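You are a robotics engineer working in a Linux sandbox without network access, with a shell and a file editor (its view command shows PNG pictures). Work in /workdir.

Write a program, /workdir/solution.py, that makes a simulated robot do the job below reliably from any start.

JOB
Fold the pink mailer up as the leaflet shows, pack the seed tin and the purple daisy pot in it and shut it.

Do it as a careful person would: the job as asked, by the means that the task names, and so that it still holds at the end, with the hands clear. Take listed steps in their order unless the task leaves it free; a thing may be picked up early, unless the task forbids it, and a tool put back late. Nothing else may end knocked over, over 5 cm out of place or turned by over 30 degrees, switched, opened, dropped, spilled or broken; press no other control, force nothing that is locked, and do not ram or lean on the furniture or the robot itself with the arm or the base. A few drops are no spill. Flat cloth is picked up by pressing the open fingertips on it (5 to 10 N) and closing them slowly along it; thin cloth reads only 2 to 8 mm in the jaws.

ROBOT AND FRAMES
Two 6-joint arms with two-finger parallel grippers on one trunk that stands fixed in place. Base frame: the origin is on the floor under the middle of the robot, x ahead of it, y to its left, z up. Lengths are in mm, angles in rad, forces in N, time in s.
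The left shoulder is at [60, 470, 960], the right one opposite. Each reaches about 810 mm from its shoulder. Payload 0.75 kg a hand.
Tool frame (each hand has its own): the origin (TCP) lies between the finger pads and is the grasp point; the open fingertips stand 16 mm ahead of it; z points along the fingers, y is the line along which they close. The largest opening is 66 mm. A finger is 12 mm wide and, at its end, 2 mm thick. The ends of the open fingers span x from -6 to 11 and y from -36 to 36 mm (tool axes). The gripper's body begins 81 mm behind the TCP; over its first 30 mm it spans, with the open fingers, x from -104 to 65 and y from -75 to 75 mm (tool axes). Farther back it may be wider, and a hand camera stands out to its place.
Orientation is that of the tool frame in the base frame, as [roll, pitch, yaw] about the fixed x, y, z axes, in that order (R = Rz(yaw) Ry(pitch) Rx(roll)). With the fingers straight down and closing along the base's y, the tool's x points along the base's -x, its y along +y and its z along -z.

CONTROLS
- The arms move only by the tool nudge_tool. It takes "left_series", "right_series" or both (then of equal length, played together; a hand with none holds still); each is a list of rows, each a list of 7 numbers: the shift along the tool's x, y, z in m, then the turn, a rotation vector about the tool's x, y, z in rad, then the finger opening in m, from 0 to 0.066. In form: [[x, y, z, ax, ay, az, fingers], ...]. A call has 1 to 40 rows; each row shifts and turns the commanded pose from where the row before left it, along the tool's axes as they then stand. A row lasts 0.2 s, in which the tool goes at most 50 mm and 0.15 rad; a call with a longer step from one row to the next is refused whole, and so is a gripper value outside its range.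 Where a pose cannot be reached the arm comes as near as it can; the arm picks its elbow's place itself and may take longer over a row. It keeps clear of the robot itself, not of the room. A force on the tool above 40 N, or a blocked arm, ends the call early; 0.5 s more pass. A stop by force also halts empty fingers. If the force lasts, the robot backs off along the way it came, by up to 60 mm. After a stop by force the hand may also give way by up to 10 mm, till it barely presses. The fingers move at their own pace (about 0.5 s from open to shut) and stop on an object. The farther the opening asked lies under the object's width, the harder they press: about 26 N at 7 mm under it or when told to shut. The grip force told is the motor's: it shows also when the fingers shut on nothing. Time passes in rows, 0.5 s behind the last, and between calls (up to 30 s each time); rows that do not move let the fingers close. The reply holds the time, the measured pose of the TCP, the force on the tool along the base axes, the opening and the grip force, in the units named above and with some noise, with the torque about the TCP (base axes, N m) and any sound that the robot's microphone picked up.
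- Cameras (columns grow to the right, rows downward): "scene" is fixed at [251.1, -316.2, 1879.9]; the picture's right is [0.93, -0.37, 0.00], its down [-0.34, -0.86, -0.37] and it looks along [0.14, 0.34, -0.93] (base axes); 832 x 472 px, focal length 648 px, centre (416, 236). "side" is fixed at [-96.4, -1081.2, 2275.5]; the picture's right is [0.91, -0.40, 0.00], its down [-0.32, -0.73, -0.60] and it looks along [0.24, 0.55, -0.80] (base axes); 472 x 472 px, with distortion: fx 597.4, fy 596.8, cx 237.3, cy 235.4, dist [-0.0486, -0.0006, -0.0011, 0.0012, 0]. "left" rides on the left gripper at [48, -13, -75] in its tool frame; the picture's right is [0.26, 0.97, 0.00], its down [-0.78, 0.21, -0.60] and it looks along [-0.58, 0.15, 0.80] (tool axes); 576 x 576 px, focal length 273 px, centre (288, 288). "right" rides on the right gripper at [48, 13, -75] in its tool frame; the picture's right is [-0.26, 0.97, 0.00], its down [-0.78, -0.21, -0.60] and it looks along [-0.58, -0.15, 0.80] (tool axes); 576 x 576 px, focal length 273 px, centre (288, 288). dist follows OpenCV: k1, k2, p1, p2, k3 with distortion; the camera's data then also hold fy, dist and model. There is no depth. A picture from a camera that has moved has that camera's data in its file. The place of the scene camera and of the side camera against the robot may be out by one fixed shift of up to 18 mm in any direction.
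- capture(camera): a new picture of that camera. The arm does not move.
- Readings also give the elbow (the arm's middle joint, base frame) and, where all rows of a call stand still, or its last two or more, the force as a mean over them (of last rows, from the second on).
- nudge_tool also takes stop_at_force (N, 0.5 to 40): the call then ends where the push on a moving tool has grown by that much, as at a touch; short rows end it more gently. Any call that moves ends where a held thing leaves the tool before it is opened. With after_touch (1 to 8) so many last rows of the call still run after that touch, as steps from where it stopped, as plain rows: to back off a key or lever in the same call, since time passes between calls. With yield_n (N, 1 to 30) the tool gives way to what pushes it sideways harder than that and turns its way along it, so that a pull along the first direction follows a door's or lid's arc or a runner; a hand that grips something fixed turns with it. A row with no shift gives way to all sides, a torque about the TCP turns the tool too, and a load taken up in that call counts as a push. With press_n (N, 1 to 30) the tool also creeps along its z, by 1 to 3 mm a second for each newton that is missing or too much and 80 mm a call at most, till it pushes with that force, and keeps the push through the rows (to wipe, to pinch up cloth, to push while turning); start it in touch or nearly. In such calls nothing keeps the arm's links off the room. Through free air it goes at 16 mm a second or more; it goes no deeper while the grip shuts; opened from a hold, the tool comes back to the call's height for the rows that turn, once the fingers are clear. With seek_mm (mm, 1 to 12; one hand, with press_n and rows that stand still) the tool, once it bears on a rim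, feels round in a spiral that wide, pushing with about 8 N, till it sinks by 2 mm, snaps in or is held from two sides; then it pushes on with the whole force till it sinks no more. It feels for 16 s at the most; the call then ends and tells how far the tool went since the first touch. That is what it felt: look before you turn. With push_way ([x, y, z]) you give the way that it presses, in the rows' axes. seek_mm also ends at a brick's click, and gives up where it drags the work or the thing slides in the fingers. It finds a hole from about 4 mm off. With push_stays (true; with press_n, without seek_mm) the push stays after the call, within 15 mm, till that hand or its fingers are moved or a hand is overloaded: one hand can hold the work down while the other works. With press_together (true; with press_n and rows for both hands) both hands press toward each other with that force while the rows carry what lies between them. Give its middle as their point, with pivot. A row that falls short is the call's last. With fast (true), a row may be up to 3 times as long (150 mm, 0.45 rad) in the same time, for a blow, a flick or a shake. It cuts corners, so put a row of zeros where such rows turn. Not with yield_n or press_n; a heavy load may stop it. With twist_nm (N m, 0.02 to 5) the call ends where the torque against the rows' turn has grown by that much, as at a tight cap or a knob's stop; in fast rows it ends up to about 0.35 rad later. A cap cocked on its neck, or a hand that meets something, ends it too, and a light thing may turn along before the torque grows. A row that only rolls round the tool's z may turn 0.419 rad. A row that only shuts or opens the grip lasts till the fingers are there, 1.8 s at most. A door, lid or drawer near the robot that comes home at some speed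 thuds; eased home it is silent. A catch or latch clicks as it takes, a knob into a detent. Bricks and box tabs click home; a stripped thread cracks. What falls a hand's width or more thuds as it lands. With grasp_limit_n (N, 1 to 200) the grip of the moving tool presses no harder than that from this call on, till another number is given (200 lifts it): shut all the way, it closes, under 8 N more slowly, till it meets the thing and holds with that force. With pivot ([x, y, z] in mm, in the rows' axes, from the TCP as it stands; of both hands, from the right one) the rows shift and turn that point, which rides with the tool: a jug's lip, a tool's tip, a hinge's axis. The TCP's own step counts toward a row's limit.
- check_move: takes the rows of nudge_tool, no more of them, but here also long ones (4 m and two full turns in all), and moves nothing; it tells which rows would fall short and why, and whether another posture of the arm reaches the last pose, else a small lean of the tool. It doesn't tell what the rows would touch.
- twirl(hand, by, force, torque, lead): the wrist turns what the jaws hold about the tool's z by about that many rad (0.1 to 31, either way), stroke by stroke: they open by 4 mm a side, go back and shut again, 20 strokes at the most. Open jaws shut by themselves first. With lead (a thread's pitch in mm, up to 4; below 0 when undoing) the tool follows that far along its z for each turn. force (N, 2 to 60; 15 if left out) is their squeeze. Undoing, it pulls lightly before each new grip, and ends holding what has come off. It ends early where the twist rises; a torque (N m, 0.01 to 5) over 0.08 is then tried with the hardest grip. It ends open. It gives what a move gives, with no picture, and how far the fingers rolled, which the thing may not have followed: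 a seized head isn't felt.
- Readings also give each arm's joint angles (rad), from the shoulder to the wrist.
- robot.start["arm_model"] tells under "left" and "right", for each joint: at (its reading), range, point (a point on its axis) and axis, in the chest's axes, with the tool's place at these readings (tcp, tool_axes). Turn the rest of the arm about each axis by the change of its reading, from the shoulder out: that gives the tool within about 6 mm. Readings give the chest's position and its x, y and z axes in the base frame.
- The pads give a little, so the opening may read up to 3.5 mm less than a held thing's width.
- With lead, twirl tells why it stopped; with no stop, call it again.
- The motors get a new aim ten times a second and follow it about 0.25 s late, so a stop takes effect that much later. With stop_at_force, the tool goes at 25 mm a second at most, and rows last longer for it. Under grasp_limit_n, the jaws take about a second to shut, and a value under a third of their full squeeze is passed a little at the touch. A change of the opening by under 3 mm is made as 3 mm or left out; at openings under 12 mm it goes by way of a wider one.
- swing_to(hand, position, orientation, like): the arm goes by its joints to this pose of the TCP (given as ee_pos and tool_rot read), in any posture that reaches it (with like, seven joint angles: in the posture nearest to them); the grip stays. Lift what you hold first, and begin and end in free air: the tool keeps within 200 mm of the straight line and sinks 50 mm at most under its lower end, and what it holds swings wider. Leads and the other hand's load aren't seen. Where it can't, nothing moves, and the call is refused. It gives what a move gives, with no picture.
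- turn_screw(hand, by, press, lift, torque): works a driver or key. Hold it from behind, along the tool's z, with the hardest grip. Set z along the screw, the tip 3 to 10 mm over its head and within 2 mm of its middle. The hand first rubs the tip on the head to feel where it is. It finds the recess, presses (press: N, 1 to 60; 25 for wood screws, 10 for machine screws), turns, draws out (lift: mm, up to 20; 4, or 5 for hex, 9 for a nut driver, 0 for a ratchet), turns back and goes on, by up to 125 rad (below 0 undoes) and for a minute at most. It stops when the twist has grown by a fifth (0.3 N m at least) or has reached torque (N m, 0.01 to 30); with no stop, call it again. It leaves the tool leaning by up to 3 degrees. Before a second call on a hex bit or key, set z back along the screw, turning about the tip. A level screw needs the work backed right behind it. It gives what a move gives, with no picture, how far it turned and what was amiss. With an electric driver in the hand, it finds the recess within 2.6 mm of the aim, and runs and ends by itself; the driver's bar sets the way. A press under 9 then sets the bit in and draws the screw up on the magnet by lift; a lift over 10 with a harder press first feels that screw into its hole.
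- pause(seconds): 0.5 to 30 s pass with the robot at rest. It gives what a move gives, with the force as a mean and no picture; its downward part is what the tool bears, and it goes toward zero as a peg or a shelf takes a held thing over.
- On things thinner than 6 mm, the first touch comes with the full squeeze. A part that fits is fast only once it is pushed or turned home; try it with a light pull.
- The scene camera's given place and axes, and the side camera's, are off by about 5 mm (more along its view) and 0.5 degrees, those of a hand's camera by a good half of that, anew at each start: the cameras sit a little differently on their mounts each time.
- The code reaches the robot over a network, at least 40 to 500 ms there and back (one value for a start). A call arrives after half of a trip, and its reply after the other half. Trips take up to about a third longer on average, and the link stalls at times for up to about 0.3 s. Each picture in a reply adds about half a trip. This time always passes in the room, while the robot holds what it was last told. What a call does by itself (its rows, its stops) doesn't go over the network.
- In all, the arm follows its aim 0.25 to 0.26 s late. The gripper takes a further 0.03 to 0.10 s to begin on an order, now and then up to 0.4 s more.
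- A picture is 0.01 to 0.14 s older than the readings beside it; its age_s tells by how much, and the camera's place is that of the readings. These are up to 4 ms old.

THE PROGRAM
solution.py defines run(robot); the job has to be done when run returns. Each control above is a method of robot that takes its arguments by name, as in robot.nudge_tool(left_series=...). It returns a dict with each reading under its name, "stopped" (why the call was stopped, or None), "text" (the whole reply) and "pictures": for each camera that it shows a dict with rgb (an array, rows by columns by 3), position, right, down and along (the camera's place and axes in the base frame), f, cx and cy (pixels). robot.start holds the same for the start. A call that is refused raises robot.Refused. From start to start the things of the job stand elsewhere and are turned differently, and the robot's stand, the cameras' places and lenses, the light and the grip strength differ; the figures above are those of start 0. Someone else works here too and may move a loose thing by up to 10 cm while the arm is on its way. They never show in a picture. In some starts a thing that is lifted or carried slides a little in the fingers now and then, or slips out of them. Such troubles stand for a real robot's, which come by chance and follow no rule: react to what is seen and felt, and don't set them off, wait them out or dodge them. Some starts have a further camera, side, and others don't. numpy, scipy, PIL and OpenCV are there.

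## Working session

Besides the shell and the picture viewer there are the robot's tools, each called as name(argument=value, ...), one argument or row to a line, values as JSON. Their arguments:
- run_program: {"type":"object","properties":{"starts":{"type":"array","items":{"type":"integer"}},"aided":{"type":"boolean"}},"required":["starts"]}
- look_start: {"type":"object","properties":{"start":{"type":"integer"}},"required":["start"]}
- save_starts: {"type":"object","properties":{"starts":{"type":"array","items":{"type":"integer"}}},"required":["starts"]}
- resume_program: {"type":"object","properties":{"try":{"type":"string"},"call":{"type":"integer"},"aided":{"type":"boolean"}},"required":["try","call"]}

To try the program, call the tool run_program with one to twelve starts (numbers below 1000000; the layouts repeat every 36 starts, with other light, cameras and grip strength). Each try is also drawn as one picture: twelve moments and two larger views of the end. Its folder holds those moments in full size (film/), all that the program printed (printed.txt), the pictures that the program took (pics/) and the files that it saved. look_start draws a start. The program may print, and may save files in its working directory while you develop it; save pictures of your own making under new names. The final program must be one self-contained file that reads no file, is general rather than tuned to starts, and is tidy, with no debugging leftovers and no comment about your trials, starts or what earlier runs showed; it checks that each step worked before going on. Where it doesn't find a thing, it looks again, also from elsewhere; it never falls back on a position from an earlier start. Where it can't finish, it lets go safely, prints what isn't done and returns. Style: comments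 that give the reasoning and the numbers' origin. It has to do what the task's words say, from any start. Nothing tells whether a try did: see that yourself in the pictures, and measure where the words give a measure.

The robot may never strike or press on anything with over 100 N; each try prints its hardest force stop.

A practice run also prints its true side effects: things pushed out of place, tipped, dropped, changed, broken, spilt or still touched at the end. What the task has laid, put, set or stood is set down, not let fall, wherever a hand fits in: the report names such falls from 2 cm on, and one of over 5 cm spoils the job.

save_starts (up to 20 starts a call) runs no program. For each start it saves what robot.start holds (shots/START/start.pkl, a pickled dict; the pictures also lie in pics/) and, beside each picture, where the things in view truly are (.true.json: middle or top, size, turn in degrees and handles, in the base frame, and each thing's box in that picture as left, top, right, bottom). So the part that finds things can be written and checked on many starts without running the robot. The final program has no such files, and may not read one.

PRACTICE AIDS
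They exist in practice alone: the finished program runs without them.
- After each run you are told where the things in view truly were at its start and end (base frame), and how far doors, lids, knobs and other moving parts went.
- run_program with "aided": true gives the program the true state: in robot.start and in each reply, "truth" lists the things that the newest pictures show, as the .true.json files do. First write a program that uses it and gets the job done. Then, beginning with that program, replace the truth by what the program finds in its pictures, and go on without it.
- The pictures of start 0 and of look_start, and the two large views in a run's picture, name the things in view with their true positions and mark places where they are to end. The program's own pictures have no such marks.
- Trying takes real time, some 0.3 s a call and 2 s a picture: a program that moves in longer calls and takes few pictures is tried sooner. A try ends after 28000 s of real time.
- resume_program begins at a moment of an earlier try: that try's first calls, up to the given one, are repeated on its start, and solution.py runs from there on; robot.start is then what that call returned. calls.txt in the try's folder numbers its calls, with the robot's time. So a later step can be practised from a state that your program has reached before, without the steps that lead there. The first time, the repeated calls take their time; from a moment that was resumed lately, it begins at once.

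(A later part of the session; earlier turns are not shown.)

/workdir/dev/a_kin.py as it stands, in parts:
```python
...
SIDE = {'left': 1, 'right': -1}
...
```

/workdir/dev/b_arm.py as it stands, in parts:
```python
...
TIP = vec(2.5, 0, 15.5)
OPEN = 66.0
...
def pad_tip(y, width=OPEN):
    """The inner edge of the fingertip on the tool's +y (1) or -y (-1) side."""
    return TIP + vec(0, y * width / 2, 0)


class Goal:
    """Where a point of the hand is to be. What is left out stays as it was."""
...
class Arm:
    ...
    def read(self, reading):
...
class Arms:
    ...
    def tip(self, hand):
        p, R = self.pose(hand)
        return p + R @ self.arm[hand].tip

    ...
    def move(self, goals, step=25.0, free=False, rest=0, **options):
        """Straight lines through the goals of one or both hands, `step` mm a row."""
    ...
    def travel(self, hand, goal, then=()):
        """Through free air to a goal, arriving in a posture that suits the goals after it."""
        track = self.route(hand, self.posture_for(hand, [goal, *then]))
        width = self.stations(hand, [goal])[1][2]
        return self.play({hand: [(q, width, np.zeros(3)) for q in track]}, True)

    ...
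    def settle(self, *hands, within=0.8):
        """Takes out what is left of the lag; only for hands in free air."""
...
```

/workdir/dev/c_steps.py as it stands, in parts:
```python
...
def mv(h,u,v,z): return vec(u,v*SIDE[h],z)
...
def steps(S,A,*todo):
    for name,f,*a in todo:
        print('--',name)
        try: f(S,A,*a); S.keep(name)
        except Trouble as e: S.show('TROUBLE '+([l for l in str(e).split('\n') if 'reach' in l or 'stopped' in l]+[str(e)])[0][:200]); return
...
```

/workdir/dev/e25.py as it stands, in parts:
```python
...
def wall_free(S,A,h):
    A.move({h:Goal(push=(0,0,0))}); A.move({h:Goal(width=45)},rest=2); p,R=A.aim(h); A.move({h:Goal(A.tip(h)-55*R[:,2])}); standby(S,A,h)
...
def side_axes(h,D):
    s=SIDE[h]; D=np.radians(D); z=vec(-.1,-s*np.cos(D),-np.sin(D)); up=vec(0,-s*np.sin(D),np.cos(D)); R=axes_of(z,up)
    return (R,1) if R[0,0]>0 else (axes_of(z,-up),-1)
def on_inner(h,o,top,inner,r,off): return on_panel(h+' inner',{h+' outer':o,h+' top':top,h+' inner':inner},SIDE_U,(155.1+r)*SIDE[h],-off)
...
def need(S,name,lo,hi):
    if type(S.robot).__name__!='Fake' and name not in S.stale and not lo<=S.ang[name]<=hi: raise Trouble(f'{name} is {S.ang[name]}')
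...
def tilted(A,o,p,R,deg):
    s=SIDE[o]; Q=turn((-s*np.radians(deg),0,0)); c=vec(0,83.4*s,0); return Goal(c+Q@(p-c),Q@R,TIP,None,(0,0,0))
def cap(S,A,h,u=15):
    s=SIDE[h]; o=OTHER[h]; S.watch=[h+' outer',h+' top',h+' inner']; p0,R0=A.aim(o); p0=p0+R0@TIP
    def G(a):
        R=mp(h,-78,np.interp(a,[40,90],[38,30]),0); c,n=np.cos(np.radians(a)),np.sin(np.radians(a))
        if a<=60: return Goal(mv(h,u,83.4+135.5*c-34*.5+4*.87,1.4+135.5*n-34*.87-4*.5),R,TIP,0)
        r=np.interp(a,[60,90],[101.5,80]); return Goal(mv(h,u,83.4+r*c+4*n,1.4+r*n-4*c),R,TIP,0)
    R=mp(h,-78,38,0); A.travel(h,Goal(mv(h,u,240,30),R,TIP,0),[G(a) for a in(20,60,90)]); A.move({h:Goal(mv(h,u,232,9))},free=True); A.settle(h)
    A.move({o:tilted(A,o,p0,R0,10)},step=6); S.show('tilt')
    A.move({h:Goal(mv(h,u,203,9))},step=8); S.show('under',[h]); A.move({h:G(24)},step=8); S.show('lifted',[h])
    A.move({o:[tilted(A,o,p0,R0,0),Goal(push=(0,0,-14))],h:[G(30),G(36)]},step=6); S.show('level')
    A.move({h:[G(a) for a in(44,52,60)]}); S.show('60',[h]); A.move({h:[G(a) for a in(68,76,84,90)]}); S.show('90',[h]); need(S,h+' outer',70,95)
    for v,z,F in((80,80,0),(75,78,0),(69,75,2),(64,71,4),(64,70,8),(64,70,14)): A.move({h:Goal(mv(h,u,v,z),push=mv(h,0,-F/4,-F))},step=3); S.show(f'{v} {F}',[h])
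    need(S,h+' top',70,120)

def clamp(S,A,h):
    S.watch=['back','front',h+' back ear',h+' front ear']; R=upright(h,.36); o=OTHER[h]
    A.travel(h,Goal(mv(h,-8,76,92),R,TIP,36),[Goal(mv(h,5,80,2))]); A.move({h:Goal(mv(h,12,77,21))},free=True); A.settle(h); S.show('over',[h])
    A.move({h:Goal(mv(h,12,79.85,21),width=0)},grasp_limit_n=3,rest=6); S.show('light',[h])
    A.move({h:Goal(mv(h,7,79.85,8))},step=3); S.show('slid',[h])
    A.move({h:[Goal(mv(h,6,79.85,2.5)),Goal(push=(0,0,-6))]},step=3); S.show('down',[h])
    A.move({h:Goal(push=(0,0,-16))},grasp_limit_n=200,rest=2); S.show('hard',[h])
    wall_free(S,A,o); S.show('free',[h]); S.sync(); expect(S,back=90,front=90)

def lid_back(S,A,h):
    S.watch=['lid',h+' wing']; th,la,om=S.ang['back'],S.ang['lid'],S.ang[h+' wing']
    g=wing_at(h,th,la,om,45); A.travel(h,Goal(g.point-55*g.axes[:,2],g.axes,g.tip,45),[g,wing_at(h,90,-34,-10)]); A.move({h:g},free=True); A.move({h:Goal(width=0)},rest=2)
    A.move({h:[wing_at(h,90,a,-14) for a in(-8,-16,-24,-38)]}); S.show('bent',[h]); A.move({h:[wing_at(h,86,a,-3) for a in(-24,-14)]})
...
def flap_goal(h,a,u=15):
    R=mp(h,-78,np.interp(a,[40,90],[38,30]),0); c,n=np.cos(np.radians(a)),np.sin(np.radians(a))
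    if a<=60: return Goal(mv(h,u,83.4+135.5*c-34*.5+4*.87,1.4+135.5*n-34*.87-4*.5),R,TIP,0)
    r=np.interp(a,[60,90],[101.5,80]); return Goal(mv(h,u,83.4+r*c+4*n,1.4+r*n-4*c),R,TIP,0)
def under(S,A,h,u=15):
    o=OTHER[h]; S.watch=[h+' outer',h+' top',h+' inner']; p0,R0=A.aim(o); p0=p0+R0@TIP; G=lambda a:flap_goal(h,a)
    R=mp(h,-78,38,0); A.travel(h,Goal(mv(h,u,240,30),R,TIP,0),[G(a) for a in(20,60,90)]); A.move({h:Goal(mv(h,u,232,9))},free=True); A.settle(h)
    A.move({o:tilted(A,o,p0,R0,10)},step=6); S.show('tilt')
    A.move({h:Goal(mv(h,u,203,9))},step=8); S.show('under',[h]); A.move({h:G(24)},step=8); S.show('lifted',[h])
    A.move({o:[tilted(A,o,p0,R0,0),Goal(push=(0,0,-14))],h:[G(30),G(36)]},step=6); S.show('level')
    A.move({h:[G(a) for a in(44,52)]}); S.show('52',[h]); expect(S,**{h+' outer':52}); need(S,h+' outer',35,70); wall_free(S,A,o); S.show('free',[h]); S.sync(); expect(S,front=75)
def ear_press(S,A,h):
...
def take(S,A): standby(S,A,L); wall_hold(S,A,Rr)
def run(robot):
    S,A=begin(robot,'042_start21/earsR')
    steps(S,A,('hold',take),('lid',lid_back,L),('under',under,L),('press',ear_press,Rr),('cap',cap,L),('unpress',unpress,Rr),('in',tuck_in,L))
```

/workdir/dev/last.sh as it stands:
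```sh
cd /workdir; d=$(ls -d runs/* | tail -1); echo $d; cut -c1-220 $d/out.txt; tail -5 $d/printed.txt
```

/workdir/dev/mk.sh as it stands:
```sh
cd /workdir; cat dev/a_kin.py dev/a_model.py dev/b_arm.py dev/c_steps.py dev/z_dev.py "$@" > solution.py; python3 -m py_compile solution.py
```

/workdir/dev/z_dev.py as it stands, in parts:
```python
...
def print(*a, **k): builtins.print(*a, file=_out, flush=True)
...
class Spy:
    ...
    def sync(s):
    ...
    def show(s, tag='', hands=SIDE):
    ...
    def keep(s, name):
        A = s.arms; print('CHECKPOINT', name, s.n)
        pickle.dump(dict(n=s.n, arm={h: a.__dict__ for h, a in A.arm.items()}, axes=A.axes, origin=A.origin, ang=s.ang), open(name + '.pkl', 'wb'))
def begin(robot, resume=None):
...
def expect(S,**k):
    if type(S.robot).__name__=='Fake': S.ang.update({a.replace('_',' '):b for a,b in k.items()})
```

View /workdir/tmp/a.png

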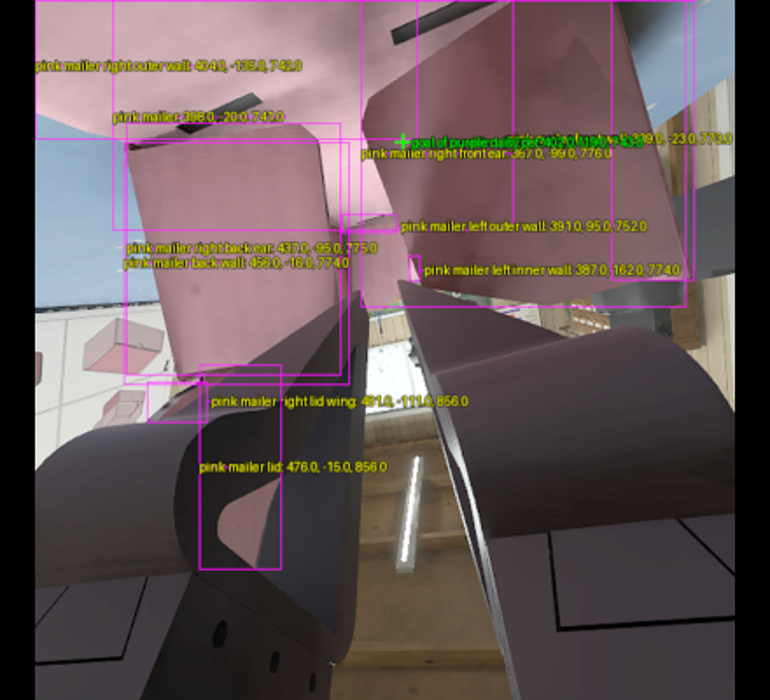

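```bash
cd /workdir; cut -c1-200 runs/030_start21/out.txt; cut -c1-200 runs/032_start21/out.txt | head -14; grep -h "front=\|back=" runs/033_start21/out.txt | cut -c1-200
```

```text
-- back2
46 130 |l [-16.9 117.4 104.9] e[ 3.5  7.5 -3.7] F[-1  6 11] w2.0 box[-3  1  1] 1 0 front=1 back=124 lid=-2 LW=-3 RT=2 RFE=1
47 unheld |l [-20.8 114.4 103.8] e[-0.4  4.5 -4.9] F[-1  2  7] w2.0 box[-5 -2  1] 1 0 back=128 lid=-4 RT=1
49 touch |r [ 27.2 -59.1  40. ] e[ 0.5 -4.1 -3.5] F[10  7 -4] box[-2 -1  1] 0 0 lid=-5
50 both |l [-49.2 112.2  78.4] e[2.7 2.3 0.9] F[-1  5  8] w2.0 |r [ 17.7 -61.8  26.4] e[ 6.9 -6.8 -0.5] F[ 4  1 10] box[-9 -5  1] 0 0 back=140 lid=2 LBE=-6 LW=-1 RBE=-6
52 Loff |r [ 16.9 -61.9  25.1] e[ 6.  -6.9 -1.8] F[ 5  2 10] box[-9 -5  1] 0 0 back=142 lid=1 LBE=-11 LW=8 RBE=-12
56 162 |r [ 16.9 -61.5  22.7] e[ 9.2 -6.5  2. ] F[ 6  2 16] box[-9 -5  1] 0 0 back=145 LBE=-18 RBE=-18
57 170 |r [ 17.6 -61.   20.5] e[12.2 -6.   6.5] F[ 5 -1 19] box[-9 -5  1] 0 0 back=146 LBE=-21 RBE=-21
58 100 |r [ 50.  -54.3  53.4] e[0.7 0.7 2. ] F[-9 -6  2] box[-9 -5  2] -1 0 back=92 LBE=-7 RBE=-7
59 off |r [ 79.4 -71.   73.9] e[1.4 4.  7.5] F[-7 -4 -2] box[-9 -5  2] -1 0 back=86
CHECKPOINT back2 60
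-- front
   >> 66 left hand out of reach, approached as far as the arm can: row 2 (row 2: the arm would meet the robot's body; short by 12.0 mm and 0.0 rad)
66 TROUBLE left hand out of reach, approached as far as the arm can: row 2 (row 2: the arm would meet the robot's body; short by 12.0 mm and 0.0 rad) |l [-131.8  -57.9   14.7] e[ 0. -0.  0.] F[ 0 -1  
-- front2
93 60 |l [-90.  -59.9  33.4] e[-5.3  2.1 -8.2] F[-8 10  1] box[0 0 2] 0 0 front=51 back=81 LBE=-7 LW=8 RT=2 RFE=1 RBE=-7
94 90 |l [-66.6 -64.4  45.8] e[-11.2  -2.4  -4.8] F[-9 11  0] box[ 0 -1  5] 0 2 front=76 RO=2 RT=1 RFE=0
95 140 |l [-19.3 -64.2  36.9] e[-2.1 -2.2  2.8] F[ 2 -3 11] w14.2 box[1 0 2] 0 0 front=132 RO=0
96 156 |l [ -9.5 -64.2  33.5] e[ 0.1 -2.2 10.8] F[ 1  0 23] w14.4 box[1 0 1] 0 0 front=140 LFE=-4 RFE=-6
97 done |l [-77.3 -64.9  96.4] e[ 2.7 -2.9  1.4] F[ 0 -1 -4] box[1 0 2] 0 0 front=74 LFE=-1 RFE=-1
99 end |l [-30.6 215.7 148.9] e[-0.6  0.7 -1.1] F[ 5 -3 -2] box[1 1 2] -1 0
CHECKPOINT front2 99
-- earsL
106 90 |l [50.6 93.1 34. ] e[14.  10.8  2.4] F[-2  5  5] w24.1 box[0 0 1] -0 0 back=96 LBE=25
107 163 |l [59.3 70.8 30.1] e[ 9.7 11.3  0.7] F[-5  6  4] w9.7 box[-1  0  1] -0 0 lid=-2 LBE=21
108 shut |l [60.3 64.7 29.7] e[5.7 5.2 1.1] F[-3  3  4] box[-1  0  1] -0 0 lid=-1 LBE=20 LW=9
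109 off |l [ 39.8 105.9  32.5] e[3.3 1.1 1. ] F[ 7 -2 -6] w24.3 box[-7  3  1] 4 0 LBE=12
113 90 |l [-42.3  87.4  31.7] e[-2.2  5.1 -1.6] F[-6  9  5] w23.9 box[ 4 -2  2] -3 0 front=95 back=84 LFE=29 LBE=9
109 10 |l [ 53.  125.4  14.1] e[0.4 3.4 0.3] F[10 -3 -5] box[0 0 1] -0 0 front=74 back=81 LFE=-1 LBE=12 LW=8 RT=1 RFE=-1 RBE=-7
110 25 |l [ 42.8 123.5  15.8] e[0.9 3.7 0.3] F[ 9 -3 -4] box[0 0 1] -0 0 back=82 LBE=25
111 45 |l [ 30.9 118.4  16.6] e[ 1.7  5.9 -0.9] F[ 9 -1 -5] box[0 0 1] -0 0 back=83 LBE=41
114 120 |l [15.7 66.3 16.9] e[-2.2  4.1 -2.4] F[ 3 -2 -6] box[0 0 1] -0 0 back=81 LBE=116
120 120 |l [39.4 73.1 34.2] e[ 2.3  3.2 -0.3] F[-5  4  4] w27.2 box[0 0 1] 0 0 back=74 LBE=116
121 154 |l [49.9 65.6 33.2] e[3.6 6.3 0.1] F[-6  4  3] w14.0 box[0 0 1] 0 0 back=77 lid=-1 LBE=150
122 shut |l [58.4 65.4 32.2] e[5.2 6.1 0.3] F[-3  4  3] w5.0 box[0 0 1] 0 0 back=81 lid=0 LBE=172
123 off |l [ 37.3 107.2  36. ] e[2.2 2.3 1.1] F[ 5 -2 -5] w31.1 box[0 0 1] 0 0 back=78 LBE=101
130 10 |l [-54.  120.2  15.5] e[-0.1 -1.8  1.7] F[-3  1 -6] box[0 0 1] 0 0 front=76 LFE=13
131 25 |l [-44.1 118.6  19.4] e[-0.6 -1.1  2.7] F[-3  3  0] box[0 0 1] 0 0 front=77 LFE=27
134 95 |l [-13.3  82.7  23.6] e[ 3.1  2.6 -0.7] F[-4  3  3] box[0 0 1] 0 0 front=74 LFE=94
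135 120 |l [-14.2  65.   22.1] e[ 5.9  2.8 -1.2] F[-4  3  3] box[0 0 1] 0 0 front=72 LFE=116
141 120 |l [-38.6  71.8  37.2] e[4.  1.8 0.4] F[-3  4  4] w27.2 box[0 0 1] 0 0 front=71 LFE=117
142 154 |l [-47.5  62.2  33.4] e[ 3.9  2.9 -0.5] F[-4  6  3] w12.6 box[0 0 1] 0 0 front=80 LFE=160
144 off |l [-40.8 105.9  38.5] e[-0.1  1.   1. ] F[ 2 -1 -7] w31.7 box[0 0 1] 0 0 front=69 LFE=101
```

```bash
cd /workdir; for r in 037 038 039 040 041; do echo == $r; grep -n "LT=\|LI=\|^--" runs/${r}_start21/out.txt | cut -c1-190 | tail -22; done
```

```text
== 037
1:-- free
2:183 light |l [-7.5 76.3 30.4] e[ 6.5 -3.   4.5] F[ 0  0 10] w12.4 box[ 0 -2  1] -0 0 front=90 back=79 LO=90 LT=51 LI=122 LFE=90 LBE=90 LW=8 RT=1 RFE=-1 RBE=-7
3:187 free |l [-8.7 77.2 26.3] e[ 5.3 -2.   0.4] F[ 1 -1  5] w11.3 |r [ -31.7 -214.2  149.6] e[-1.7  0.8 -0.4] F[ 6  5 -3] box[ 0 -2  2] -0 0 front=85 back=80 LT=55 LI=121
5:-- back
6:190 wing |l [-9.1 77.5 25.3] e[ 4.9 -1.8 -0.6] F[0 1 4] w11.3 |r [ 75.  -98.4 108.8] e[ 1.2  1.6 -1.9] F[4 1 1] w2.0 box[ 0 -2  1] 1 0 lid=-1 LT=56 LI=120
7:191 back82 |l [-9.8 77.4 24.9] e[ 4.2 -1.9 -1. ] F[-1  2  5] w10.4 |r [ 69.2 -99.4 111.4] e[-0.2  0.6  0.1] F[ 8  3 -5] w1.8 box[-1 -3  2] -0 1 lid=2 LT=57 LI=121
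8:192 back86 |l [-10.3  77.   24.8] e[ 3.7 -2.3 -1.1] F[-1  0  4] w10.3 |r [  62.5 -100.9  112.2] e[ 0.8 -0.9  0.1] F[ 8  4 -6] w1.8 box[-3 -3  3] -1 1 lid=5 LT=58 LI=120 RW=-1
10:194 back92 |l [-10.7  76.4  24.5] e[ 3.3 -2.8 -1.4] F[-2  1  5] w10.3 |r [  54.4 -102.6  113.3] e[ 4.3 -2.6  0.9] F[ 9  3 -6] w1.8 box[-5 -4  3] -2 1 lid=10 LT=59 LW=6
12:-- down
13:195 w0 F10 |l [-11.8  77.1  22.1] e[ 2.2 -2.1 -3.8] F[-1  0  4] w10.1 box[-6 -4  3] -3 1 LT=60 LI=119 RW=-2
15:197 w0 F24 |l [-16.8  81.2  12.5] e[ -2.8   1.9 -13.4] F[ 0 -2  6] w9.4 box[-8  0  3] -3 1 lid=9 LT=61 LW=7
17:199 open |l [-17.1  78.8  13.7] e[ -3.1  -0.5 -12.2] F[ 0  0 -4] w23.8 box[-2  1  3] -3 2 front=81 back=85 lid=5 LT=53 LI=116 RW=-3
== 038
1:-- hold
3:-- nudge
6:78 66 |l [-13.4 184.1  60.1] e[ 0.6  4.2 -1.9] F[-5 10  8] box[0 0 1] -0 0 LT=8 LI=56
7:79 off |l [-15.2 211.8  67.3] e[-1.2  1.8 -2.7] F[ 6 -4 -3] box[0 0 1] -0 0 LT=0 LI=26
9:-- raise
11:86 off |l [-18.4 177.2  69.8] e[-2.4 -1.9 -1.7] F[1 0 2] box[0 0 1] -0 0 LT=-1
13:-- roll
14:88 TROUBLE a move ended early: stopped in row 2 (left hand): the force on the tool passed its limit at 51 N (the readings are from after the stop); the commanded pose is now the measured 
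== 039
1:-- raise
2:81 79 |l [-15.1 169.3  44. ] e[-1.1  3.6 -3.1] F[-3  3 -1] w10.4 box[0 0 1] -0 0 back=80 LO=8 LT=10 LI=51 LBE=-8 LW=8 RT=1 RFE=1 RBE=-7
3:82 pinch |l [-15.2 160.6  45.6] e[-1.2 -0.2 -2.3] F[ 0 -2  0] w2.0 box[0 0 1] -0 0 LT=12 LI=59
4:83 up |l [-16.2  74.8 110.8] e[-2.2  3.4 -6.7] F[-8 10 -3] w1.8 box[0 1 5] 1 2 back=64 LO=86 LT=1 LI=20 LBE=-12 RO=2 RFE=2
5:86 off |l [-11.9 143.9 136.6] e[ 0.7  0.4 -0. ] F[ 0  0 -5] w29.9 box[0 0 1] 1 0 back=63 LO=44 LT=0 LI=27 LBE=-8 RO=1 RFE=1 RBE=-6
7:-- roll
8:90 up |l [-9.6 78.1 86.9] e[4.4 1.2 0.6] F[-3  4  4] w25.0 box[0 0 1] 1 0 back=62 LO=85 LT=6 LI=41 LBE=-9
10:91 (91, 25, 38, 15) |l [-9.7 65.3 83.2] e[ 4.3 -1.5  2.2] F[-4  3  5] w37.1 box[0 0 1] 1 0 back=61 LO=89 LT=10 LI=53
11:92 (91, 45, 42, 17) |l [-9.6 57.2 76. ] e[ 4.4 -3.2  2.4] F[-4  3  4] w37.3 box[0 0 1] 1 0 back=60 LO=93 LT=13 LI=67
12:93 (91, 65, 46, 20) |l [-10.1  54.   65.4] e[ 3.9 -2.8  2.1] F[-4  3  5] w31.9 box[0 0 1] 1 0 LO=96 LT=14 LI=91 LBE=-10
13:94 (90, 80, 52, 24) |l [-11.8  53.4  54. ] e[ 2.2 -4.2  1.3] F[-4  4  4] w29.2 box[0 0 1] 1 0 back=59 LO=97 LT=12 LI=116 LBE=-9
14:95 (90, 88, 62, 29) |l [-12.2  57.6  41. ] e[ 1.8 -3.  -1.1] F[-4  5  4] w25.4 box[0 0 1] 1 0 LO=95 LT=10 LI=136
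15:96 (90, 90, 76, 35) |l [-11.8  64.9  32.5] e[ 2.2 -1.7 -0.1] F[-5  5  4] w18.4 box[0 0 1] 1 0 back=58 LO=94 LT=8 LI=152
16:97 (90, 90, 88, 40) |l [-11.2  73.6  25.6] e[ 2.8 -0.1 -0.7] F[-4  7  4] w11.7 box[0 0 1] 1 0 back=59 LO=89 LT=17 LI=154
17:98 shut |l [-11.   82.1  24.7] e[ 3.   2.8 -1.2] F[-5  7  9] w4.9 box[0 0 1] 1 0 LO=88 LT=26 LBE=-8
19:99 open |l [-11.5  78.6  24.4] e[ 2.5 -0.7 -1.5] F[-2  2  4] w24.1 box[0 0 1] 1 0 back=61 LO=79 LT=15 LI=145
20:100 off |l [-9.3 76.  94. ] e[ 2.2 -2.6 -0.4] F[ 1 -1 -4] w23.9 box[0 0 1] 1 0 back=63 LO=54 LT=11 LI=90 RO=0
== 040
1:-- cap
2:191 up |l [-13.4  71.9  74.1] e[ 1.5  3.9 -2. ] F[-4  3  3] w35.1 box[ 0 -3  1] -0 0 front=90 back=78 LO=83 LT=25 LI=71 LFE=90 LBE=89 LW=8 RT=1 RFE=-1 RBE=-7
3:192 30 0 |l [-12.7  73.4  68.1] e[ 2.2  1.9 -0.8] F[-2  2  4] w27.5 box[ 0 -3  1] -0 0 LO=86 LT=30 LI=86
4:193 45 0 |l [-12.8  71.5  66.6] e[ 2.   1.4 -1.3] F[-4  3  5] w31.0 box[ 0 -3  1] -0 0 LT=31 LI=88
5:194 60 2 |l [-12.6  69.4  65.4] e[ 2.3  0.4 -1. ] F[-5  4  9] w31.9 box[ 0 -3  1] -0 0 LO=88 LT=34 LI=89
6:195 75 4 |l [-12.7  68.3  61.4] e[ 2.2  0.  -3.3] F[-2  3  9] w35.3 box[ 0 -3  1] -0 0 front=89 LO=86 LT=36 LI=94 LBE=88
7:196 90 6 |l [-12.6  68.   61.4] e[ 2.3 -0.  -1.5] F[-4  3 13] w35.5 box[ 0 -3  1] -0 0 LT=35 LI=97
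8:197 90 12 |l [-12.6  67.6  60.2] e[ 2.3 -0.4 -2.7] F[ 1  0 16] w36.7 box[ 0 -3  1] -0 0 LO=87 LT=38 LI=98 LBE=89
9:198 90 20 |l [-12.6  67.1  58.8] e[ 2.3 -1.  -4.1] F[ 1 -2 24] w37.6 box[ 0 -3  1] -0 0 LT=46 LI=92
11:-- in
12:202 free |l [-22.1  76.7  36.7] e[ -7.2   8.6 -26.2] F[1 0 3] w34.2 |r [ -30.2 -214.6  149.9] e[-0.2  0.4 -0.1] F[ 6  4 -2] box[ 3 10 39] 2 27 front=79 back=79 LO=89 LT=54 LI=104 RFE=0
13:204 in |r [-1.3 22.7 29.6] e[ 8.7 -2.3  4.6] F[-6 -8  6] box[ 7 16 31] 3 21 front=78 LT=49 RO=-32 RT=0 RBE=-10
14:205 v50 |l [-18.8  80.9  35.1] e[ -3.9  12.9 -27.9] F[0 4 8] w37.1 |r [ 7.1 39.4 24.8] e[ 17.1 -10.6   4.8] F[ -9 -19  12] box[12 21 31] 6 21 back=78 LI=105 RO=-53 RT=7 RFE=2 RBE=-8
== 041
1:-- earsR
15:-- clamp
23:-- nudge
29:-- raise
```

```bash
cd /workdir; python3 - <<'E'
s=open('dev/e25.py').read()
s=s[:s.index('def run(robot):')]
s=s.replace("need(S,h+' outer',35,70); wall_free(S,A,o); S.show('free',[h]); S.sync(); expect(S,front=75)","need(S,h+' outer',35,70); S.sync()")
s+='''
def cap(S,A,h,u=15):
    S.watch=[h+' outer',h+' top',h+' inner','front','back']; G=lambda a:flap_goal(h,a)
    A.move({h:[G(a) for a in(60,68,76)]}); S.show('76',[h]); A.move({h:[G(a) for a in(84,90)]}); S.show('90',[h]); need(S,h+' outer',70,95)
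    for v,z,F in((80,80,0),(75,78,0),(69,75,2),(64,71,4),(64,70,8),(64,70,14)): A.move({h:Goal(mv(h,u,v,z),push=mv(h,0,-F/4,-F))},step=3); S.show(f'{v} {F}',[h])
    need(S,h+' top',55,130); S.keep('pressed')
    A.move({h:[Goal(mv(h,u,70,80),push=(0,0,0)),Goal(mv(h,u,110,85)),Goal(mv(h,u,160,80))]}); S.show('off',[h]); expect(S,**{h+' outer':48,h+' top':48,h+' inner':5})
def roll(S,A,h):
    s=SIDE[h]; o0,p0,t0=(S.ang[f'{h} {k}'] for k in('outer','top','inner')); S.watch=[h+' outer',h+' top',h+' inner','back']
    def G(o,top,inner,r,back=0):
        t=top+inner; D=np.interp(o+t,[75,130,180,270],[38,48,50,87]); R,y=side_axes(h,D)
        p=on_inner(h,o,top,inner,r,np.interp(o+t,[72,130,270],[3.4,2.4,1.4])+back)
        w=np.clip((84.8+np.interp(t,[60,110,160],[10,4,0])-s*p[1])/np.sin(np.radians(D)),20 if t<150 else 0,OPEN)
        return Goal(p,R,pad_tip(y,w),w)
    up=[G(o,p0,t0+3,14) for o in np.linspace(o0,91,5)]
    way=[(91,70,10,15),(91,90,12,17),(91,95,30,22),(90,95,50,28),(90,93,70,34),(90,90,80,38),(90,90,88,40)]
    g=G(o0,p0,t0,14,12); A.travel(h,Goal(g.point-30*g.axes[:,2],g.axes,g.tip,g.width),up+[G(*x) for x in way]); A.move({h:g},free=True); A.settle(h)
    A.move({h:up},step=10); S.show('up',[h]); S.keep('up')
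    for x in way: A.move({h:G(*x)},step=6); S.show(str(x),[h])
    S.keep('down')
    A.move({h:Goal(width=0,tip=TIP)},rest=4); S.show('shut',[h]); S.keep('shut')
    A.move({h:Goal(width=24)},rest=3); S.show('open',[h]); A.move({h:Goal(A.tip(h)+(0,0,70))}); S.show('off',[h])
def run(robot):
    S,A=begin(robot,'045_start21/lid')
    steps(S,A,('under',under,L),('cap',cap,L),('roll',roll,L))
'''
s=s.replace("p0=p0+R0@TIP; G=lambda a:flap_goal(h,a)","p0=p0+R0@TIP; A.arm[o].tip=TIP; G=lambda a:flap_goal(h,a)")
open('dev/e26.py','w').write(s)
E
sh dev/mk.sh dev/e26.py; python3 dev/fake.py 21; tail -3 tmp/out.txt; python3 dev/viz.py tmp/trace.pkl | grep -o "^[0-9]*;\|[lr]\.[a-z+0-9-]*-\(back\|lid\|left wing\|r\.[a-z]*\|table\|platform\) -*[0-9]*" | tr '\n' ' '
```

```text
dry ok 29 45.9
237 open |l [-14.   79.2  25.9] e[-0. -0.  0.] F[0 0 0] w24.0 LO? LT? LI? back?
238 off |l [-14.   79.2  95.9] e[ 0. -0.  0.] F[0 0 0] w24.0 LO? LT? LI? back?
CHECKPOINT roll 238
212; 213; 214; 215; 216; 217; 218; 219; 220; 221; 222; 223; 224; 225; 228; 229; 230; 231; 232; 233; 234; 235; 236; 237; 238; 
```

resume_program(
  try="045_start21",
  call=209,
  aided=true,
)

```text
start 21: the program ran to its end; ended at 519 s after 18 calls; force stops 0; side effects: gift box front is still touched; gift box left roll is still touched; gift box left inner is still touched; picture: runs/046_start21/film.png
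truly, at the start (base frame, mm): pink mailer middle [344.0, 71.0, 741.0], turned -89.0 degrees; seed tin middle [460.0, -129.0, 749.0], turned 55.0 degrees; pink mailer inside top [348.0, 71.0, 743.0], turned -89.0 degrees; purple daisy pot middle [611.0, -109.0, 758.0], turned -142.0 degrees; pink mailer left back ear middle [427.0, 176.0, 741.0], turned to 0.0 degrees (shut 90.0, open 0.0); pink mailer left outer wall middle [342.0, 187.0, 741.0], turned to -0.0 degrees (shut 90.0, open 0.0); pink mailer left wall top middle [341.0, 223.0, 741.0], turned to 0.0 degrees (shut 90.0, open 0.0); pink mailer back wall middle [430.0, 73.0, 741.0], turned to -0.0 degrees (shut 90.0, open 0.0); pink mailer left inner wall middle [341.0, 258.0, 741.0], turned to 0.0 degrees (shut 90.0, open 0.0); pink mailer left front ear middle [257.0, 174.0, 741.0], turned to -0.0 degrees (shut 90.0, open 0.0); pink mailer left lid wing middle [514.0, 170.0, 741.0], turned to 0.0 degrees (shut 90.0, open 0.0); pink mailer front wall middle [258.0, 70.0, 741.0], turned to -0.0 degrees (shut 90.0, open 0.0); pink mailer lid middle [515.0, 74.0, 741.0], turned to -0.0 degrees (shut 90.0, open 0.0); pink mailer right back ear middle [430.0, -31.0, 741.0], turned to 0.0 degrees (shut 90.0, open 0.0); pink mailer right outer wall middle [345.0, -45.0, 741.0], turned to -0.0 degrees (shut 90.0, open 0.0); pink mailer right lid wing middle [517.0, -22.0, 741.0], turned to 0.0 degrees (shut 90.0, open 0.0)
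truly, at the end (base frame, mm): pink mailer middle [387.0, 45.0, 741.0], turned -89.0 degrees; seed tin middle [531.0, -191.0, 749.0], turned 55.0 degrees; pink mailer inside top [391.0, 45.0, 743.0], turned -89.0 degrees; purple daisy pot middle [611.0, -109.0, 758.0], turned -142.0 degrees; pink mailer left wall top middle [386.0, 125.0, 810.0], turned to 27.6 degrees (shut 90.0, open 0.0); pink mailer front wall middle [334.0, 45.0, 774.0], turned to 90.9 degrees (shut 90.0, open 0.0); pink mailer left inner wall middle [387.0, 107.0, 840.0], turned to 2.6 degrees (shut 90.0, open 0.0); pink mailer right front ear middle [359.0, -32.0, 772.0], turned to 96.5 degrees (shut 90.0, open 0.0); pink mailer left back ear middle [421.0, 121.0, 775.0], turned to 100.9 degrees (shut 90.0, open 0.0); pink mailer left outer wall middle [386.0, 128.0, 774.0], turned to 91.5 degrees (shut 90.0, open 0.0); pink mailer left lid wing middle [465.0, 142.0, 856.0], turned to -0.5 degrees (shut 90.0, open 0.0); pink mailer left front ear middle [350.0, 108.0, 772.0], turned to 134.4 degrees (shut 90.0, open 0.0); pink mailer right back ear middle [423.0, -32.0, 775.0], turned to 95.1 degrees (shut 90.0, open 0.0); pink mailer right outer wall middle [389.0, -71.0, 742.0], turned to 0.5 degrees (shut 90.0, open 0.0); pink mailer back wall middle [446.0, 46.0, 774.0], turned to 82.5 degrees (shut 90.0, open 0.0); pink mailer lid middle [466.0, 46.0, 856.0], turned to -10.4 degrees (shut 90.0, open 0.0)
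truly, parts that move: pink mailer left back ear turns from 90 (shut) to 0 (open) degrees: 0 at the start, 0 to 101.1 on the way, 100.9 at the end; pink mailer left outer wall turns from 90 (shut) to 0 (open) degrees: -0 at the start, -0 to 91.5 on the way, 91.5 at the end; pink mailer left wall top turns from 90 (shut) to 0 (open) degrees: 0 at the start, -0.2 to 27.6 on the way, 27.6 at the end; pink mailer back wall turns from 90 (shut) to 0 (open) degrees: -0 at the start, -0 to 84.8 on the way, 82.5 at the end; pink mailer left inner wall turns from 90 (shut) to 0 (open) degrees: 0 at the start, 0 to 8.9 on the way, 2.6 at the end; pink mailer left front ear turns from 90 (shut) to 0 (open) degrees: -0 at the start, -0 to 134.4 on the way, 134.4 at the end; pink mailer left lid wing turns from 90 (shut) to 0 (open) degrees: 0 at the start, -13.1 to 8 on the way, -0.5 at the end; pink mailer front wall turns from 90 (shut) to 0 (open) degrees: -0 at the start, -0 to 91 on the way, 90.9 at the end
```

```bash
cd /workdir; sh dev/last.sh
```

```text
runs/046_start21
-- under
215 tilt |l [ 14.9 232.    9.3] e[-0.1  0.   0.3] F[ 3 -1 -6] |r [-53.  -34.4  41.2] e[ 1.9 -2.6 -0.4] F[ 6  7 -4] w1.8 box[-1 -4 15] -1 8 front=90 back=84 lid=-10 LFE=101 LBE=101 RO=6 RT=1 RFE=96 RBE=95
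216 under |l [ 13.9 203.6   7. ] e[-1.1  0.6 -2. ] F[-3  1  4] box[-1 -4 15] -1 8 RO=7
217 lifted |l [ 16.9 198.3  23.3] e[ 1.9  4.7 -1.6] F[ 4  1 -6] box[ 0 -4 15] -1 8 back=83 LO=4 LT=2 LI=2 RO=6
218 level |l [ 16.1 181.6  49. ] e[ 1.1  2.1 -0.5] F[-2  2 -5] |r [-54.3 -26.6  31.6] e[ 0.6 -1.2 -0.4] F[-4 -6 16] w1.8 box[-1 -1  1] -2 0 front=91 LO=26 LT=10 LI=9 RO=1
219 52 |l [ 15.9 154.9  75.3] e[ 0.9  1.6 -1.3] F[ 1  1 -5] box[-1 -1  2] -2 0 LO=43 LT=9 LI=8
CHECKPOINT under 219
-- cap
220 76 |l [ 16.2 110.1  86.1] e[ 1.2  1.1 -1.7] F[-4  3  3] box[0 0 2] -0 0 LO=74 LT=6 LI=5
221 90 |l [14.8 88.9 79.3] e[-0.2  1.5 -2.1] F[-4  4  3] box[0 0 2] -0 0 LO=88 LT=4 LI=3
222 80 0 |l [19.3 84.8 78. ] e[ 4.3  4.8 -2. ] F[-3  6  3] box[0 0 1] -0 0 LO=91 LT=7
223 75 0 |l [23.1 83.  76.4] e[ 8.1  8.  -1.6] F[-3  7  4] box[0 0 1] -0 0 LT=10 LI=5 LFE=106
224 69 2 |l [27.4 82.4 72.4] e[12.4 13.4 -2.6] F[-3 10  7] box[0 0 1] -0 0 LT=16 LI=6 LFE=115
225 64 4 |l [30.2 78.3 72. ] e[15.2 14.3  1. ] F[-6 15 13] box[ 1 -2  1] -1 0 back=82 LT=26 LI=4 LFE=118 RO=0
226 64 8 |l [31.  77.3 71.9] e[16.  13.3  1.9] F[-3 15 17] box[ 1 -3  1] -1 0 LT=28 LI=3 LFE=130
227 64 14 |l [31.2 77.2 71.8] e[16.2 13.2  1.8] F[-3 15 23] box[ 1 -3  1] -1 0 LO=92 LFE=134
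227 TROUBLE left top is 27.6 |l [31.2 77.2 71.8] e[16.2 13.2  1.8] F[-3 15 23] |r [-51.1 -27.4  31.4] e[ 2.  -2.3 -0.6] F[-2 -6 14] w2.0 box[ 1 -3  1] -1 0
```

```bash
cd /workdir; python3 - <<'E'
s=open('dev/e26.py').read()
s=s[:s.index('def run(robot):')]
s+='''
SIDE_U=-6
def roll_goal(h,o,top,inner,r,F=0,w=None):
    s=SIDE[h]; t=top+inner; D=np.interp(o+t,[90,130,180,270],[36,42,50,87]); R,y=side_axes(h,D)
    p=on_inner(h,o,top,inner,r,np.interp(o+t,[72,130,270],[3.4,2.4,1.4])); n=on_inner(h,o,top,inner,r,0)-on_inner(h,o,top,inner,r,1)
    if w is None: w=np.clip((84.8+np.interp(t,[60,110,160],[10,4,0])-s*p[1])/np.sin(np.radians(D)),20 if t<150 else 0,OPEN)
    return Goal(p,R,pad_tip(y,w),w,F*n)
def roll(S,A,h):
    S.watch=[h+' outer',h+' top',h+' inner','back']; G=lambda *a:roll_goal(h,*a)
    A.move({h:[flap_goal(h,a) for a in(60,68,76,82)]}); S.show('82',[h])
    A.move({h:G(84,3,3,13,0,0)}); S.show('turned',[h]); A.move({h:G(91,8,5,13,1)},step=6); S.show('up',[h]); S.keep('up')
    for x in [(91,20,8,12,4),(91,40,8,12,4),(91,60,8,12,4),(91,80,8,12,4),(91,100,8,13,4),(91,100,30,22,3),(90,95,50,28,2),(90,93,70,34,2),(90,90,80,38,1),(90,90,88,40,0)]: A.move({h:G(*x)},step=6); S.show(str(x),[h])
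    S.keep('down')
    A.move({h:Goal(width=0,tip=TIP)},rest=4); S.show('shut',[h]); S.keep('shut')
    A.move({h:Goal(width=24)},rest=3); S.show('open',[h]); A.move({h:Goal(A.tip(h)+(0,0,70))}); S.show('off',[h])
def run(robot):
    S,A=begin(robot,'046_start21/under')
    steps(S,A,('roll',roll,L))
'''
open('dev/e27.py','w').write(s)
E
sh dev/mk.sh dev/e27.py; python3 dev/fake.py 21; tail -3 tmp/out.txt
```

```text
dry ok 1 1.5
-- roll
220 82 |l [15.  99.3 85.7] e[-0. -0.  0.] F[0 0 0] front=91 back=83 lid=-10 LO=43 LT=9 LI=8 LFE=101 LBE=101 RO=1 RT=1 RFE=96 RBE=95 LO? LT? LI? back?
220 TROUBLE the left arm cannot reach [ -6.9 106.3  94.9] [ 0.4  0.5  2.2  1.8  0.9 -3.1] |l [15.  99.3 85.7] e[-0. -0.  0.] F[0 0 0] |r [-100.8 -770.4  276.8] e[ -47.6 -745.4  244.8] F[0 1 0] LO? LT? LI? back?
```

resume_program(
  try="046_start21",
  call=219,
  aided=true,
)

```text
start 21: the program ran to its end; ended at 510 s after 1 calls; force stops 0; side effects: gift box front is still touched; gift box left inner is still touched; picture: runs/047_start21/film.png
truly, at the start (base frame, mm): pink mailer middle [344.0, 71.0, 741.0], turned -89.0 degrees; seed tin middle [460.0, -129.0, 749.0], turned 55.0 degrees; pink mailer inside top [348.0, 71.0, 743.0], turned -89.0 degrees; purple daisy pot middle [611.0, -109.0, 758.0], turned -142.0 degrees; pink mailer left back ear middle [427.0, 176.0, 741.0], turned to 0.0 degrees (shut 90.0, open 0.0); pink mailer left outer wall middle [342.0, 187.0, 741.0], turned to -0.0 degrees (shut 90.0, open 0.0); pink mailer left wall top middle [341.0, 223.0, 741.0], turned to 0.0 degrees (shut 90.0, open 0.0); pink mailer back wall middle [430.0, 73.0, 741.0], turned to -0.0 degrees (shut 90.0, open 0.0); pink mailer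 left inner wall middle [341.0, 258.0, 741.0], turned to 0.0 degrees (shut 90.0, open 0.0); pink mailer left front ear middle [257.0, 174.0, 741.0], turned to -0.0 degrees (shut 90.0, open 0.0); pink mailer left lid wing middle [514.0, 170.0, 741.0], turned to 0.0 degrees (shut 90.0, open 0.0); pink mailer front wall middle [258.0, 70.0, 741.0], turned to -0.0 degrees (shut 90.0, open 0.0); pink mailer lid middle [515.0, 74.0, 741.0], turned to -0.0 degrees (shut 90.0, open 0.0); pink mailer right back ear middle [430.0, -31.0, 741.0], turned to 0.0 degrees (shut 90.0, open 0.0); pink mailer right outer wall middle [345.0, -45.0, 741.0], turned to -0.0 degrees (shut 90.0, open 0.0); pink mailer right lid wing middle [517.0, -22.0, 741.0], turned to 0.0 degrees (shut 90.0, open 0.0)
truly, at the end (base frame, mm): pink mailer middle [386.0, 48.0, 742.0], turned -88.0 degrees; seed tin middle [531.0, -191.0, 749.0], turned 55.0 degrees; pink mailer inside top [390.0, 48.0, 743.0], turned -88.0 degrees; purple daisy pot middle [611.0, -109.0, 758.0], turned -142.0 degrees; pink mailer left inner wall middle [382.0, 143.0, 844.0], turned to 4.0 degrees (shut 90.0, open 0.0); pink mailer left wall top middle [382.0, 142.0, 809.0], turned to 5.0 degrees (shut 90.0, open 0.0); pink mailer front wall middle [332.0, 46.0, 774.0], turned to 91.0 degrees (shut 90.0, open 0.0); pink mailer right front ear middle [359.0, -31.0, 772.0], turned to 96.5 degrees (shut 90.0, open 0.0); pink mailer left outer wall middle [382.0, 136.0, 774.0], turned to 80.5 degrees (shut 90.0, open 0.0); pink mailer left lid wing middle [461.0, 147.0, 856.0], turned to -0.5 degrees (shut 90.0, open 0.0); pink mailer left back ear middle [417.0, 124.0, 775.0], turned to 101.0 degrees (shut 90.0, open 0.0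); pink mailer left front ear middle [353.0, 122.0, 772.0], turned to 101.0 degrees (shut 90.0, open 0.0); pink mailer right back ear middle [423.0, -29.0, 775.0], turned to 95.1 degrees (shut 90.0, open 0.0); pink mailer right outer wall middle [390.0, -68.0, 742.0], turned to 0.6 degrees (shut 90.0, open 0.0); pink mailer back wall middle [444.0, 50.0, 774.0], turned to 82.6 degrees (shut 90.0, open 0.0); pink mailer lid middle [464.0, 51.0, 856.0], turned to -10.4 degrees (shut 90.0, open 0.0)
truly, parts that move: pink mailer left back ear turns from 90 (shut) to 0 (open) degrees: 0 at the start, 0 to 101 on the way, 101 at the end; pink mailer left outer wall turns from 90 (shut) to 0 (open) degrees: -0 at the start, -0 to 80.5 on the way, 80.5 at the end; pink mailer left wall top turns from 90 (shut) to 0 (open) degrees: 0 at the start, -0.2 to 9.8 on the way, 5 at the end; pink mailer back wall turns from 90 (shut) to 0 (open) degrees: -0 at the start, -0 to 84.2 on the way, 82.6 at the end; pink mailer left inner wall turns from 90 (shut) to 0 (open) degrees: 0 at the start, 0 to 8.9 on the way, 4 at the end; pink mailer left front ear turns from 90 (shut) to 0 (open) degrees: -0 at the start, -0 to 101 on the way, 101 at the end; pink mailer left lid wing turns from 90 (shut) to 0 (open) degrees: 0 at the start, -0.5 to 0 on the way, -0.5 at the end; pink mailer front wall turns from 90 (shut) to 0 (open) degrees: -0 at the start, -0 to 91 on the way, 91 at the end
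```

```bash
cd /workdir; sh dev/last.sh
```

```text
runs/047_start21
-- roll
220 82 |l [ 16.9 100.1  84.2] e[ 1.9  0.8 -1.5] F[-3  2  3] box[0 0 2] -0 0 front=91 back=83 lid=-10 LO=80 LT=5 LI=4 LFE=101 LBE=101 RO=1 RT=1 RFE=96 RBE=95
220 TROUBLE the left arm cannot reach [ -6.9 106.3  94.9] [ 0.4  0.5  2.2  1.8  0.9 -3.1] |l [ 16.9 100.1  84.2] e[ 1.9  0.8 -1.5] F[-3  2  3] |r [-52.3 -26.1  31.5] e[ 0.9 -1.1 -0.5] F[-5 -5 14] w1.8 box[0 0 2] -0 0
```

```bash
cd /workdir; python3 - <<'E'
s=open('dev/e27.py').read()
s=s.replace("A.travel(h,Goal(mv(h,u,240,30),R,TIP,0),[G(a) for a in(20,60,90)]); A.move({h:Goal(mv(h,u,232,9))},free=True); A.settle(h)\n    A.move({o:tilted(A,o,p0,R0,10)},step=6); S.show('tilt')\n    A.move({h:Goal(mv(h,u,203,9))},step=8); S.show('under',[h]); A.move({h:G(24)},step=8); S.show('lifted',[h])\n    A.move({o:[tilted(A,o,p0,R0,0),Goal(push=(0,0,-14))],h:[G(30),G(36)]},step=6); S.show('level')\n    A.move({h:[G(a) for a in(44,52)]})",
"A.travel(h,Goal(mv(h,u,240,30),R,TIP,0),[G(a) for a in(20,60,90)]+[roll_goal(h,*x) for x in((84,3,3,13),(91,60,8,12),(90,95,50,28),(90,90,88,40))]); A.move({h:Goal(mv(h,u,232,9))},free=True); A.settle(h)\n    A.move({o:tilted(A,o,p0,R0,10)},step=6); S.show('tilt')\n    A.move({h:Goal(mv(h,u,203,9))},step=8); S.show('under',[h]); A.move({h:G(24)},step=8); S.show('lifted',[h])\n    A.move({o:[tilted(A,o,p0,R0,0),Goal(push=(0,0,-14))],h:[G(30),G(36)]},step=6); S.show('level')\n    A.move({h:[G(a) for a in(44,52)]})")
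s=s.replace("begin(robot,'046_start21/under')\n    steps(S,A,('roll',roll,L))","begin(robot,'045_start21/lid')\n    steps(S,A,('under',under,L),('roll',roll,L))")
open('dev/e27.py','w').write(s)
E
sh dev/mk.sh dev/e27.py; python3 dev/fake.py 21; tail -3 tmp/out.txt; python3 - <<'E'
import pickle,numpy as np
np.set_printoptions(precision=2,suppress=True)
for t in pickle.load(open('/workdir/tmp/trace.pkl','rb')): print(t['n'],t['tag'],t['q']['left'])
E
```

```text
dry ok 23 37.9
231 open |l [-6.  79.2 25.9] e[-0. -0.  0.] F[0 0 0] w24.0 LO? LT? LI? back?
232 off |l [-6.  79.2 95.9] e[-0. -0.  0.] F[0 0 0] w24.0 LO? LT? LI? back?
CHECKPOINT roll 232
212 tilt [ 0.09  0.59  2.33 -1.39 -0.85  0.28]
213 under [ 0.19  0.59  2.31 -1.3  -0.82  0.3 ]
214 lifted [ 0.22  0.54  2.31 -1.32 -0.8   0.36]
215 level [ 0.27  0.46  2.31 -1.35 -0.76  0.47]
216 52 [ 0.34  0.39  2.29 -1.34 -0.75  0.56]
217 82 [ 0.47  0.44  2.22 -1.17 -0.76  0.52]
218 turned [ 0.44  0.47  2.08 -1.67 -0.86 -0.74]
219 up [ 0.47  0.49  2.05 -1.7  -0.82 -0.7 ]
220 (91, 20, 8, 12, 4) [ 0.49  0.49  2.04 -1.74 -0.79 -0.65]
221 (91, 40, 8, 12, 4) [ 0.51  0.49  2.02 -1.81 -0.75 -0.56]
222 (91, 60, 8, 12, 4) [ 0.54  0.49  1.99 -1.89 -0.71 -0.46]
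223 (91, 80, 8, 12, 4) [ 0.56  0.5   1.96 -1.98 -0.68 -0.36]
224 (91, 100, 8, 13, 4) [ 0.61  0.5   1.89 -2.26 -0.66 -0.05]
225 (91, 100, 30, 22, 3) [ 0.67  0.53  1.79 -2.56 -0.7   0.28]
226 (90, 95, 50, 28, 2) [ 0.71  0.56  1.73 -2.72 -0.76  0.46]
227 (90, 93, 70, 34, 2) [ 0.75  0.61  1.64 -2.88 -0.85  0.63]
228 (90, 90, 80, 38, 1) [ 0.76  0.63  1.61 -2.94 -0.89  0.69]
229 (90, 90, 88, 40, 0) [ 0.77  0.65  1.58 -2.99 -0.94  0.74]
230 shut [ 0.77  0.65  1.58 -2.99 -0.94  0.74]
231 open [ 0.77  0.65  1.58 -2.99 -0.94  0.74]
232 off [ 0.77  0.52  1.53 -3.01 -1.11  0.77]
```

resume_program(
  try="045_start21",
  call=209,
  aided=true,
)

```text
start 21: the program ran to its end; ended at 539 s after 24 calls; force stops 0; side effects: gift box front is still touched; picture: runs/048_start21/film.png
truly, at the start (base frame, mm): pink mailer middle [344.0, 71.0, 741.0], turned -89.0 degrees; seed tin middle [460.0, -129.0, 749.0], turned 55.0 degrees; pink mailer inside top [348.0, 71.0, 743.0], turned -89.0 degrees; purple daisy pot middle [611.0, -109.0, 758.0], turned -142.0 degrees; pink mailer left back ear middle [427.0, 176.0, 741.0], turned to 0.0 degrees (shut 90.0, open 0.0); pink mailer left outer wall middle [342.0, 187.0, 741.0], turned to -0.0 degrees (shut 90.0, open 0.0); pink mailer left wall top middle [341.0, 223.0, 741.0], turned to 0.0 degrees (shut 90.0, open 0.0); pink mailer back wall middle [430.0, 73.0, 741.0], turned to -0.0 degrees (shut 90.0, open 0.0); pink mailer left inner wall middle [341.0, 258.0, 741.0], turned to 0.0 degrees (shut 90.0, open 0.0); pink mailer left front ear middle [257.0, 174.0, 741.0], turned to -0.0 degrees (shut 90.0, open 0.0); pink mailer left lid wing middle [514.0, 170.0, 741.0], turned to 0.0 degrees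 (shut 90.0, open 0.0); pink mailer front wall middle [258.0, 70.0, 741.0], turned to -0.0 degrees (shut 90.0, open 0.0); pink mailer lid middle [515.0, 74.0, 741.0], turned to -0.0 degrees (shut 90.0, open 0.0); pink mailer right back ear middle [430.0, -31.0, 741.0], turned to 0.0 degrees (shut 90.0, open 0.0); pink mailer right outer wall middle [345.0, -45.0, 741.0], turned to -0.0 degrees (shut 90.0, open 0.0); pink mailer right lid wing middle [517.0, -22.0, 741.0], turned to 0.0 degrees (shut 90.0, open 0.0)
truly, at the end (base frame, mm): pink mailer middle [387.0, 49.0, 741.0], turned -88.0 degrees; seed tin middle [531.0, -191.0, 749.0], turned 55.0 degrees; pink mailer inside top [391.0, 49.0, 743.0], turned -88.0 degrees; purple daisy pot middle [611.0, -109.0, 758.0], turned -142.0 degrees; pink mailer front wall middle [333.0, 47.0, 774.0], turned to 90.2 degrees (shut 90.0, open 0.0); pink mailer left inner wall middle [383.0, 145.0, 818.0], turned to 38.1 degrees (shut 90.0, open 0.0); pink mailer right front ear middle [359.0, -29.0, 773.0], turned to 96.5 degrees (shut 90.0, open 0.0); pink mailer left lid wing middle [460.0, 148.0, 856.0], turned to -0.4 degrees (shut 90.0, open 0.0); pink mailer left front ear middle [354.0, 128.0, 773.0], turned to 89.6 degrees (shut 90.0, open 0.0); pink mailer left back ear middle [418.0, 130.0, 775.0], turned to 89.3 degrees (shut 90.0, open 0.0); pink mailer left outer wall middle [383.0, 153.0, 767.0], turned to 51.7 degrees (shut 90.0, open 0.0); pink mailer right back ear middle [423.0, -27.0, 775.0], turned to 95.0 degrees (shut 90.0, open 0.0); pink mailer right outer wall middle [391.0, -67.0, 742.0], turned to 0.5 degrees (shut 90.0, open 0.0); pink mailer lid middle [463.0, 52.0, 856.0], turned to -9.9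 degrees (shut 90.0, open 0.0); pink mailer back wall middle [444.0, 51.0, 774.0], turned to 83.2 degrees (shut 90.0, open 0.0); pink mailer right wall top middle [392.0, -103.0, 742.0], turned to 1.0 degrees (shut 90.0, open 0.0)
truly, parts that move: pink mailer left back ear turns from 90 (shut) to 0 (open) degrees: 0 at the start, 0 to 109.2 on the way, 89.3 at the end; pink mailer left outer wall turns from 90 (shut) to 0 (open) degrees: -0 at the start, -0 to 91 on the way, 51.7 at the end; pink mailer left wall top turns from 90 (shut) to 0 (open) degrees: 0 at the start, -0.2 to 94.1 on the way, 54.6 at the end; pink mailer back wall turns from 90 (shut) to 0 (open) degrees: -0 at the start, -0 to 84.8 on the way, 83.2 at the end; pink mailer left inner wall turns from 90 (shut) to 0 (open) degrees: 0 at the start, 0 to 69.9 on the way, 38.1 at the end; pink mailer left front ear turns from 90 (shut) to 0 (open) degrees: -0 at the start, -0 to 111.2 on the way, 89.6 at the end; pink mailer left lid wing turns from 90 (shut) to 0 (open) degrees: 0 at the start, -0.5 to 0 on the way, -0.4 at the end; pink mailer front wall turns from 90 (shut) to 0 (open) degrees: -0 at the start, -0 to 90.5 on the way, 90.2 at the end
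```

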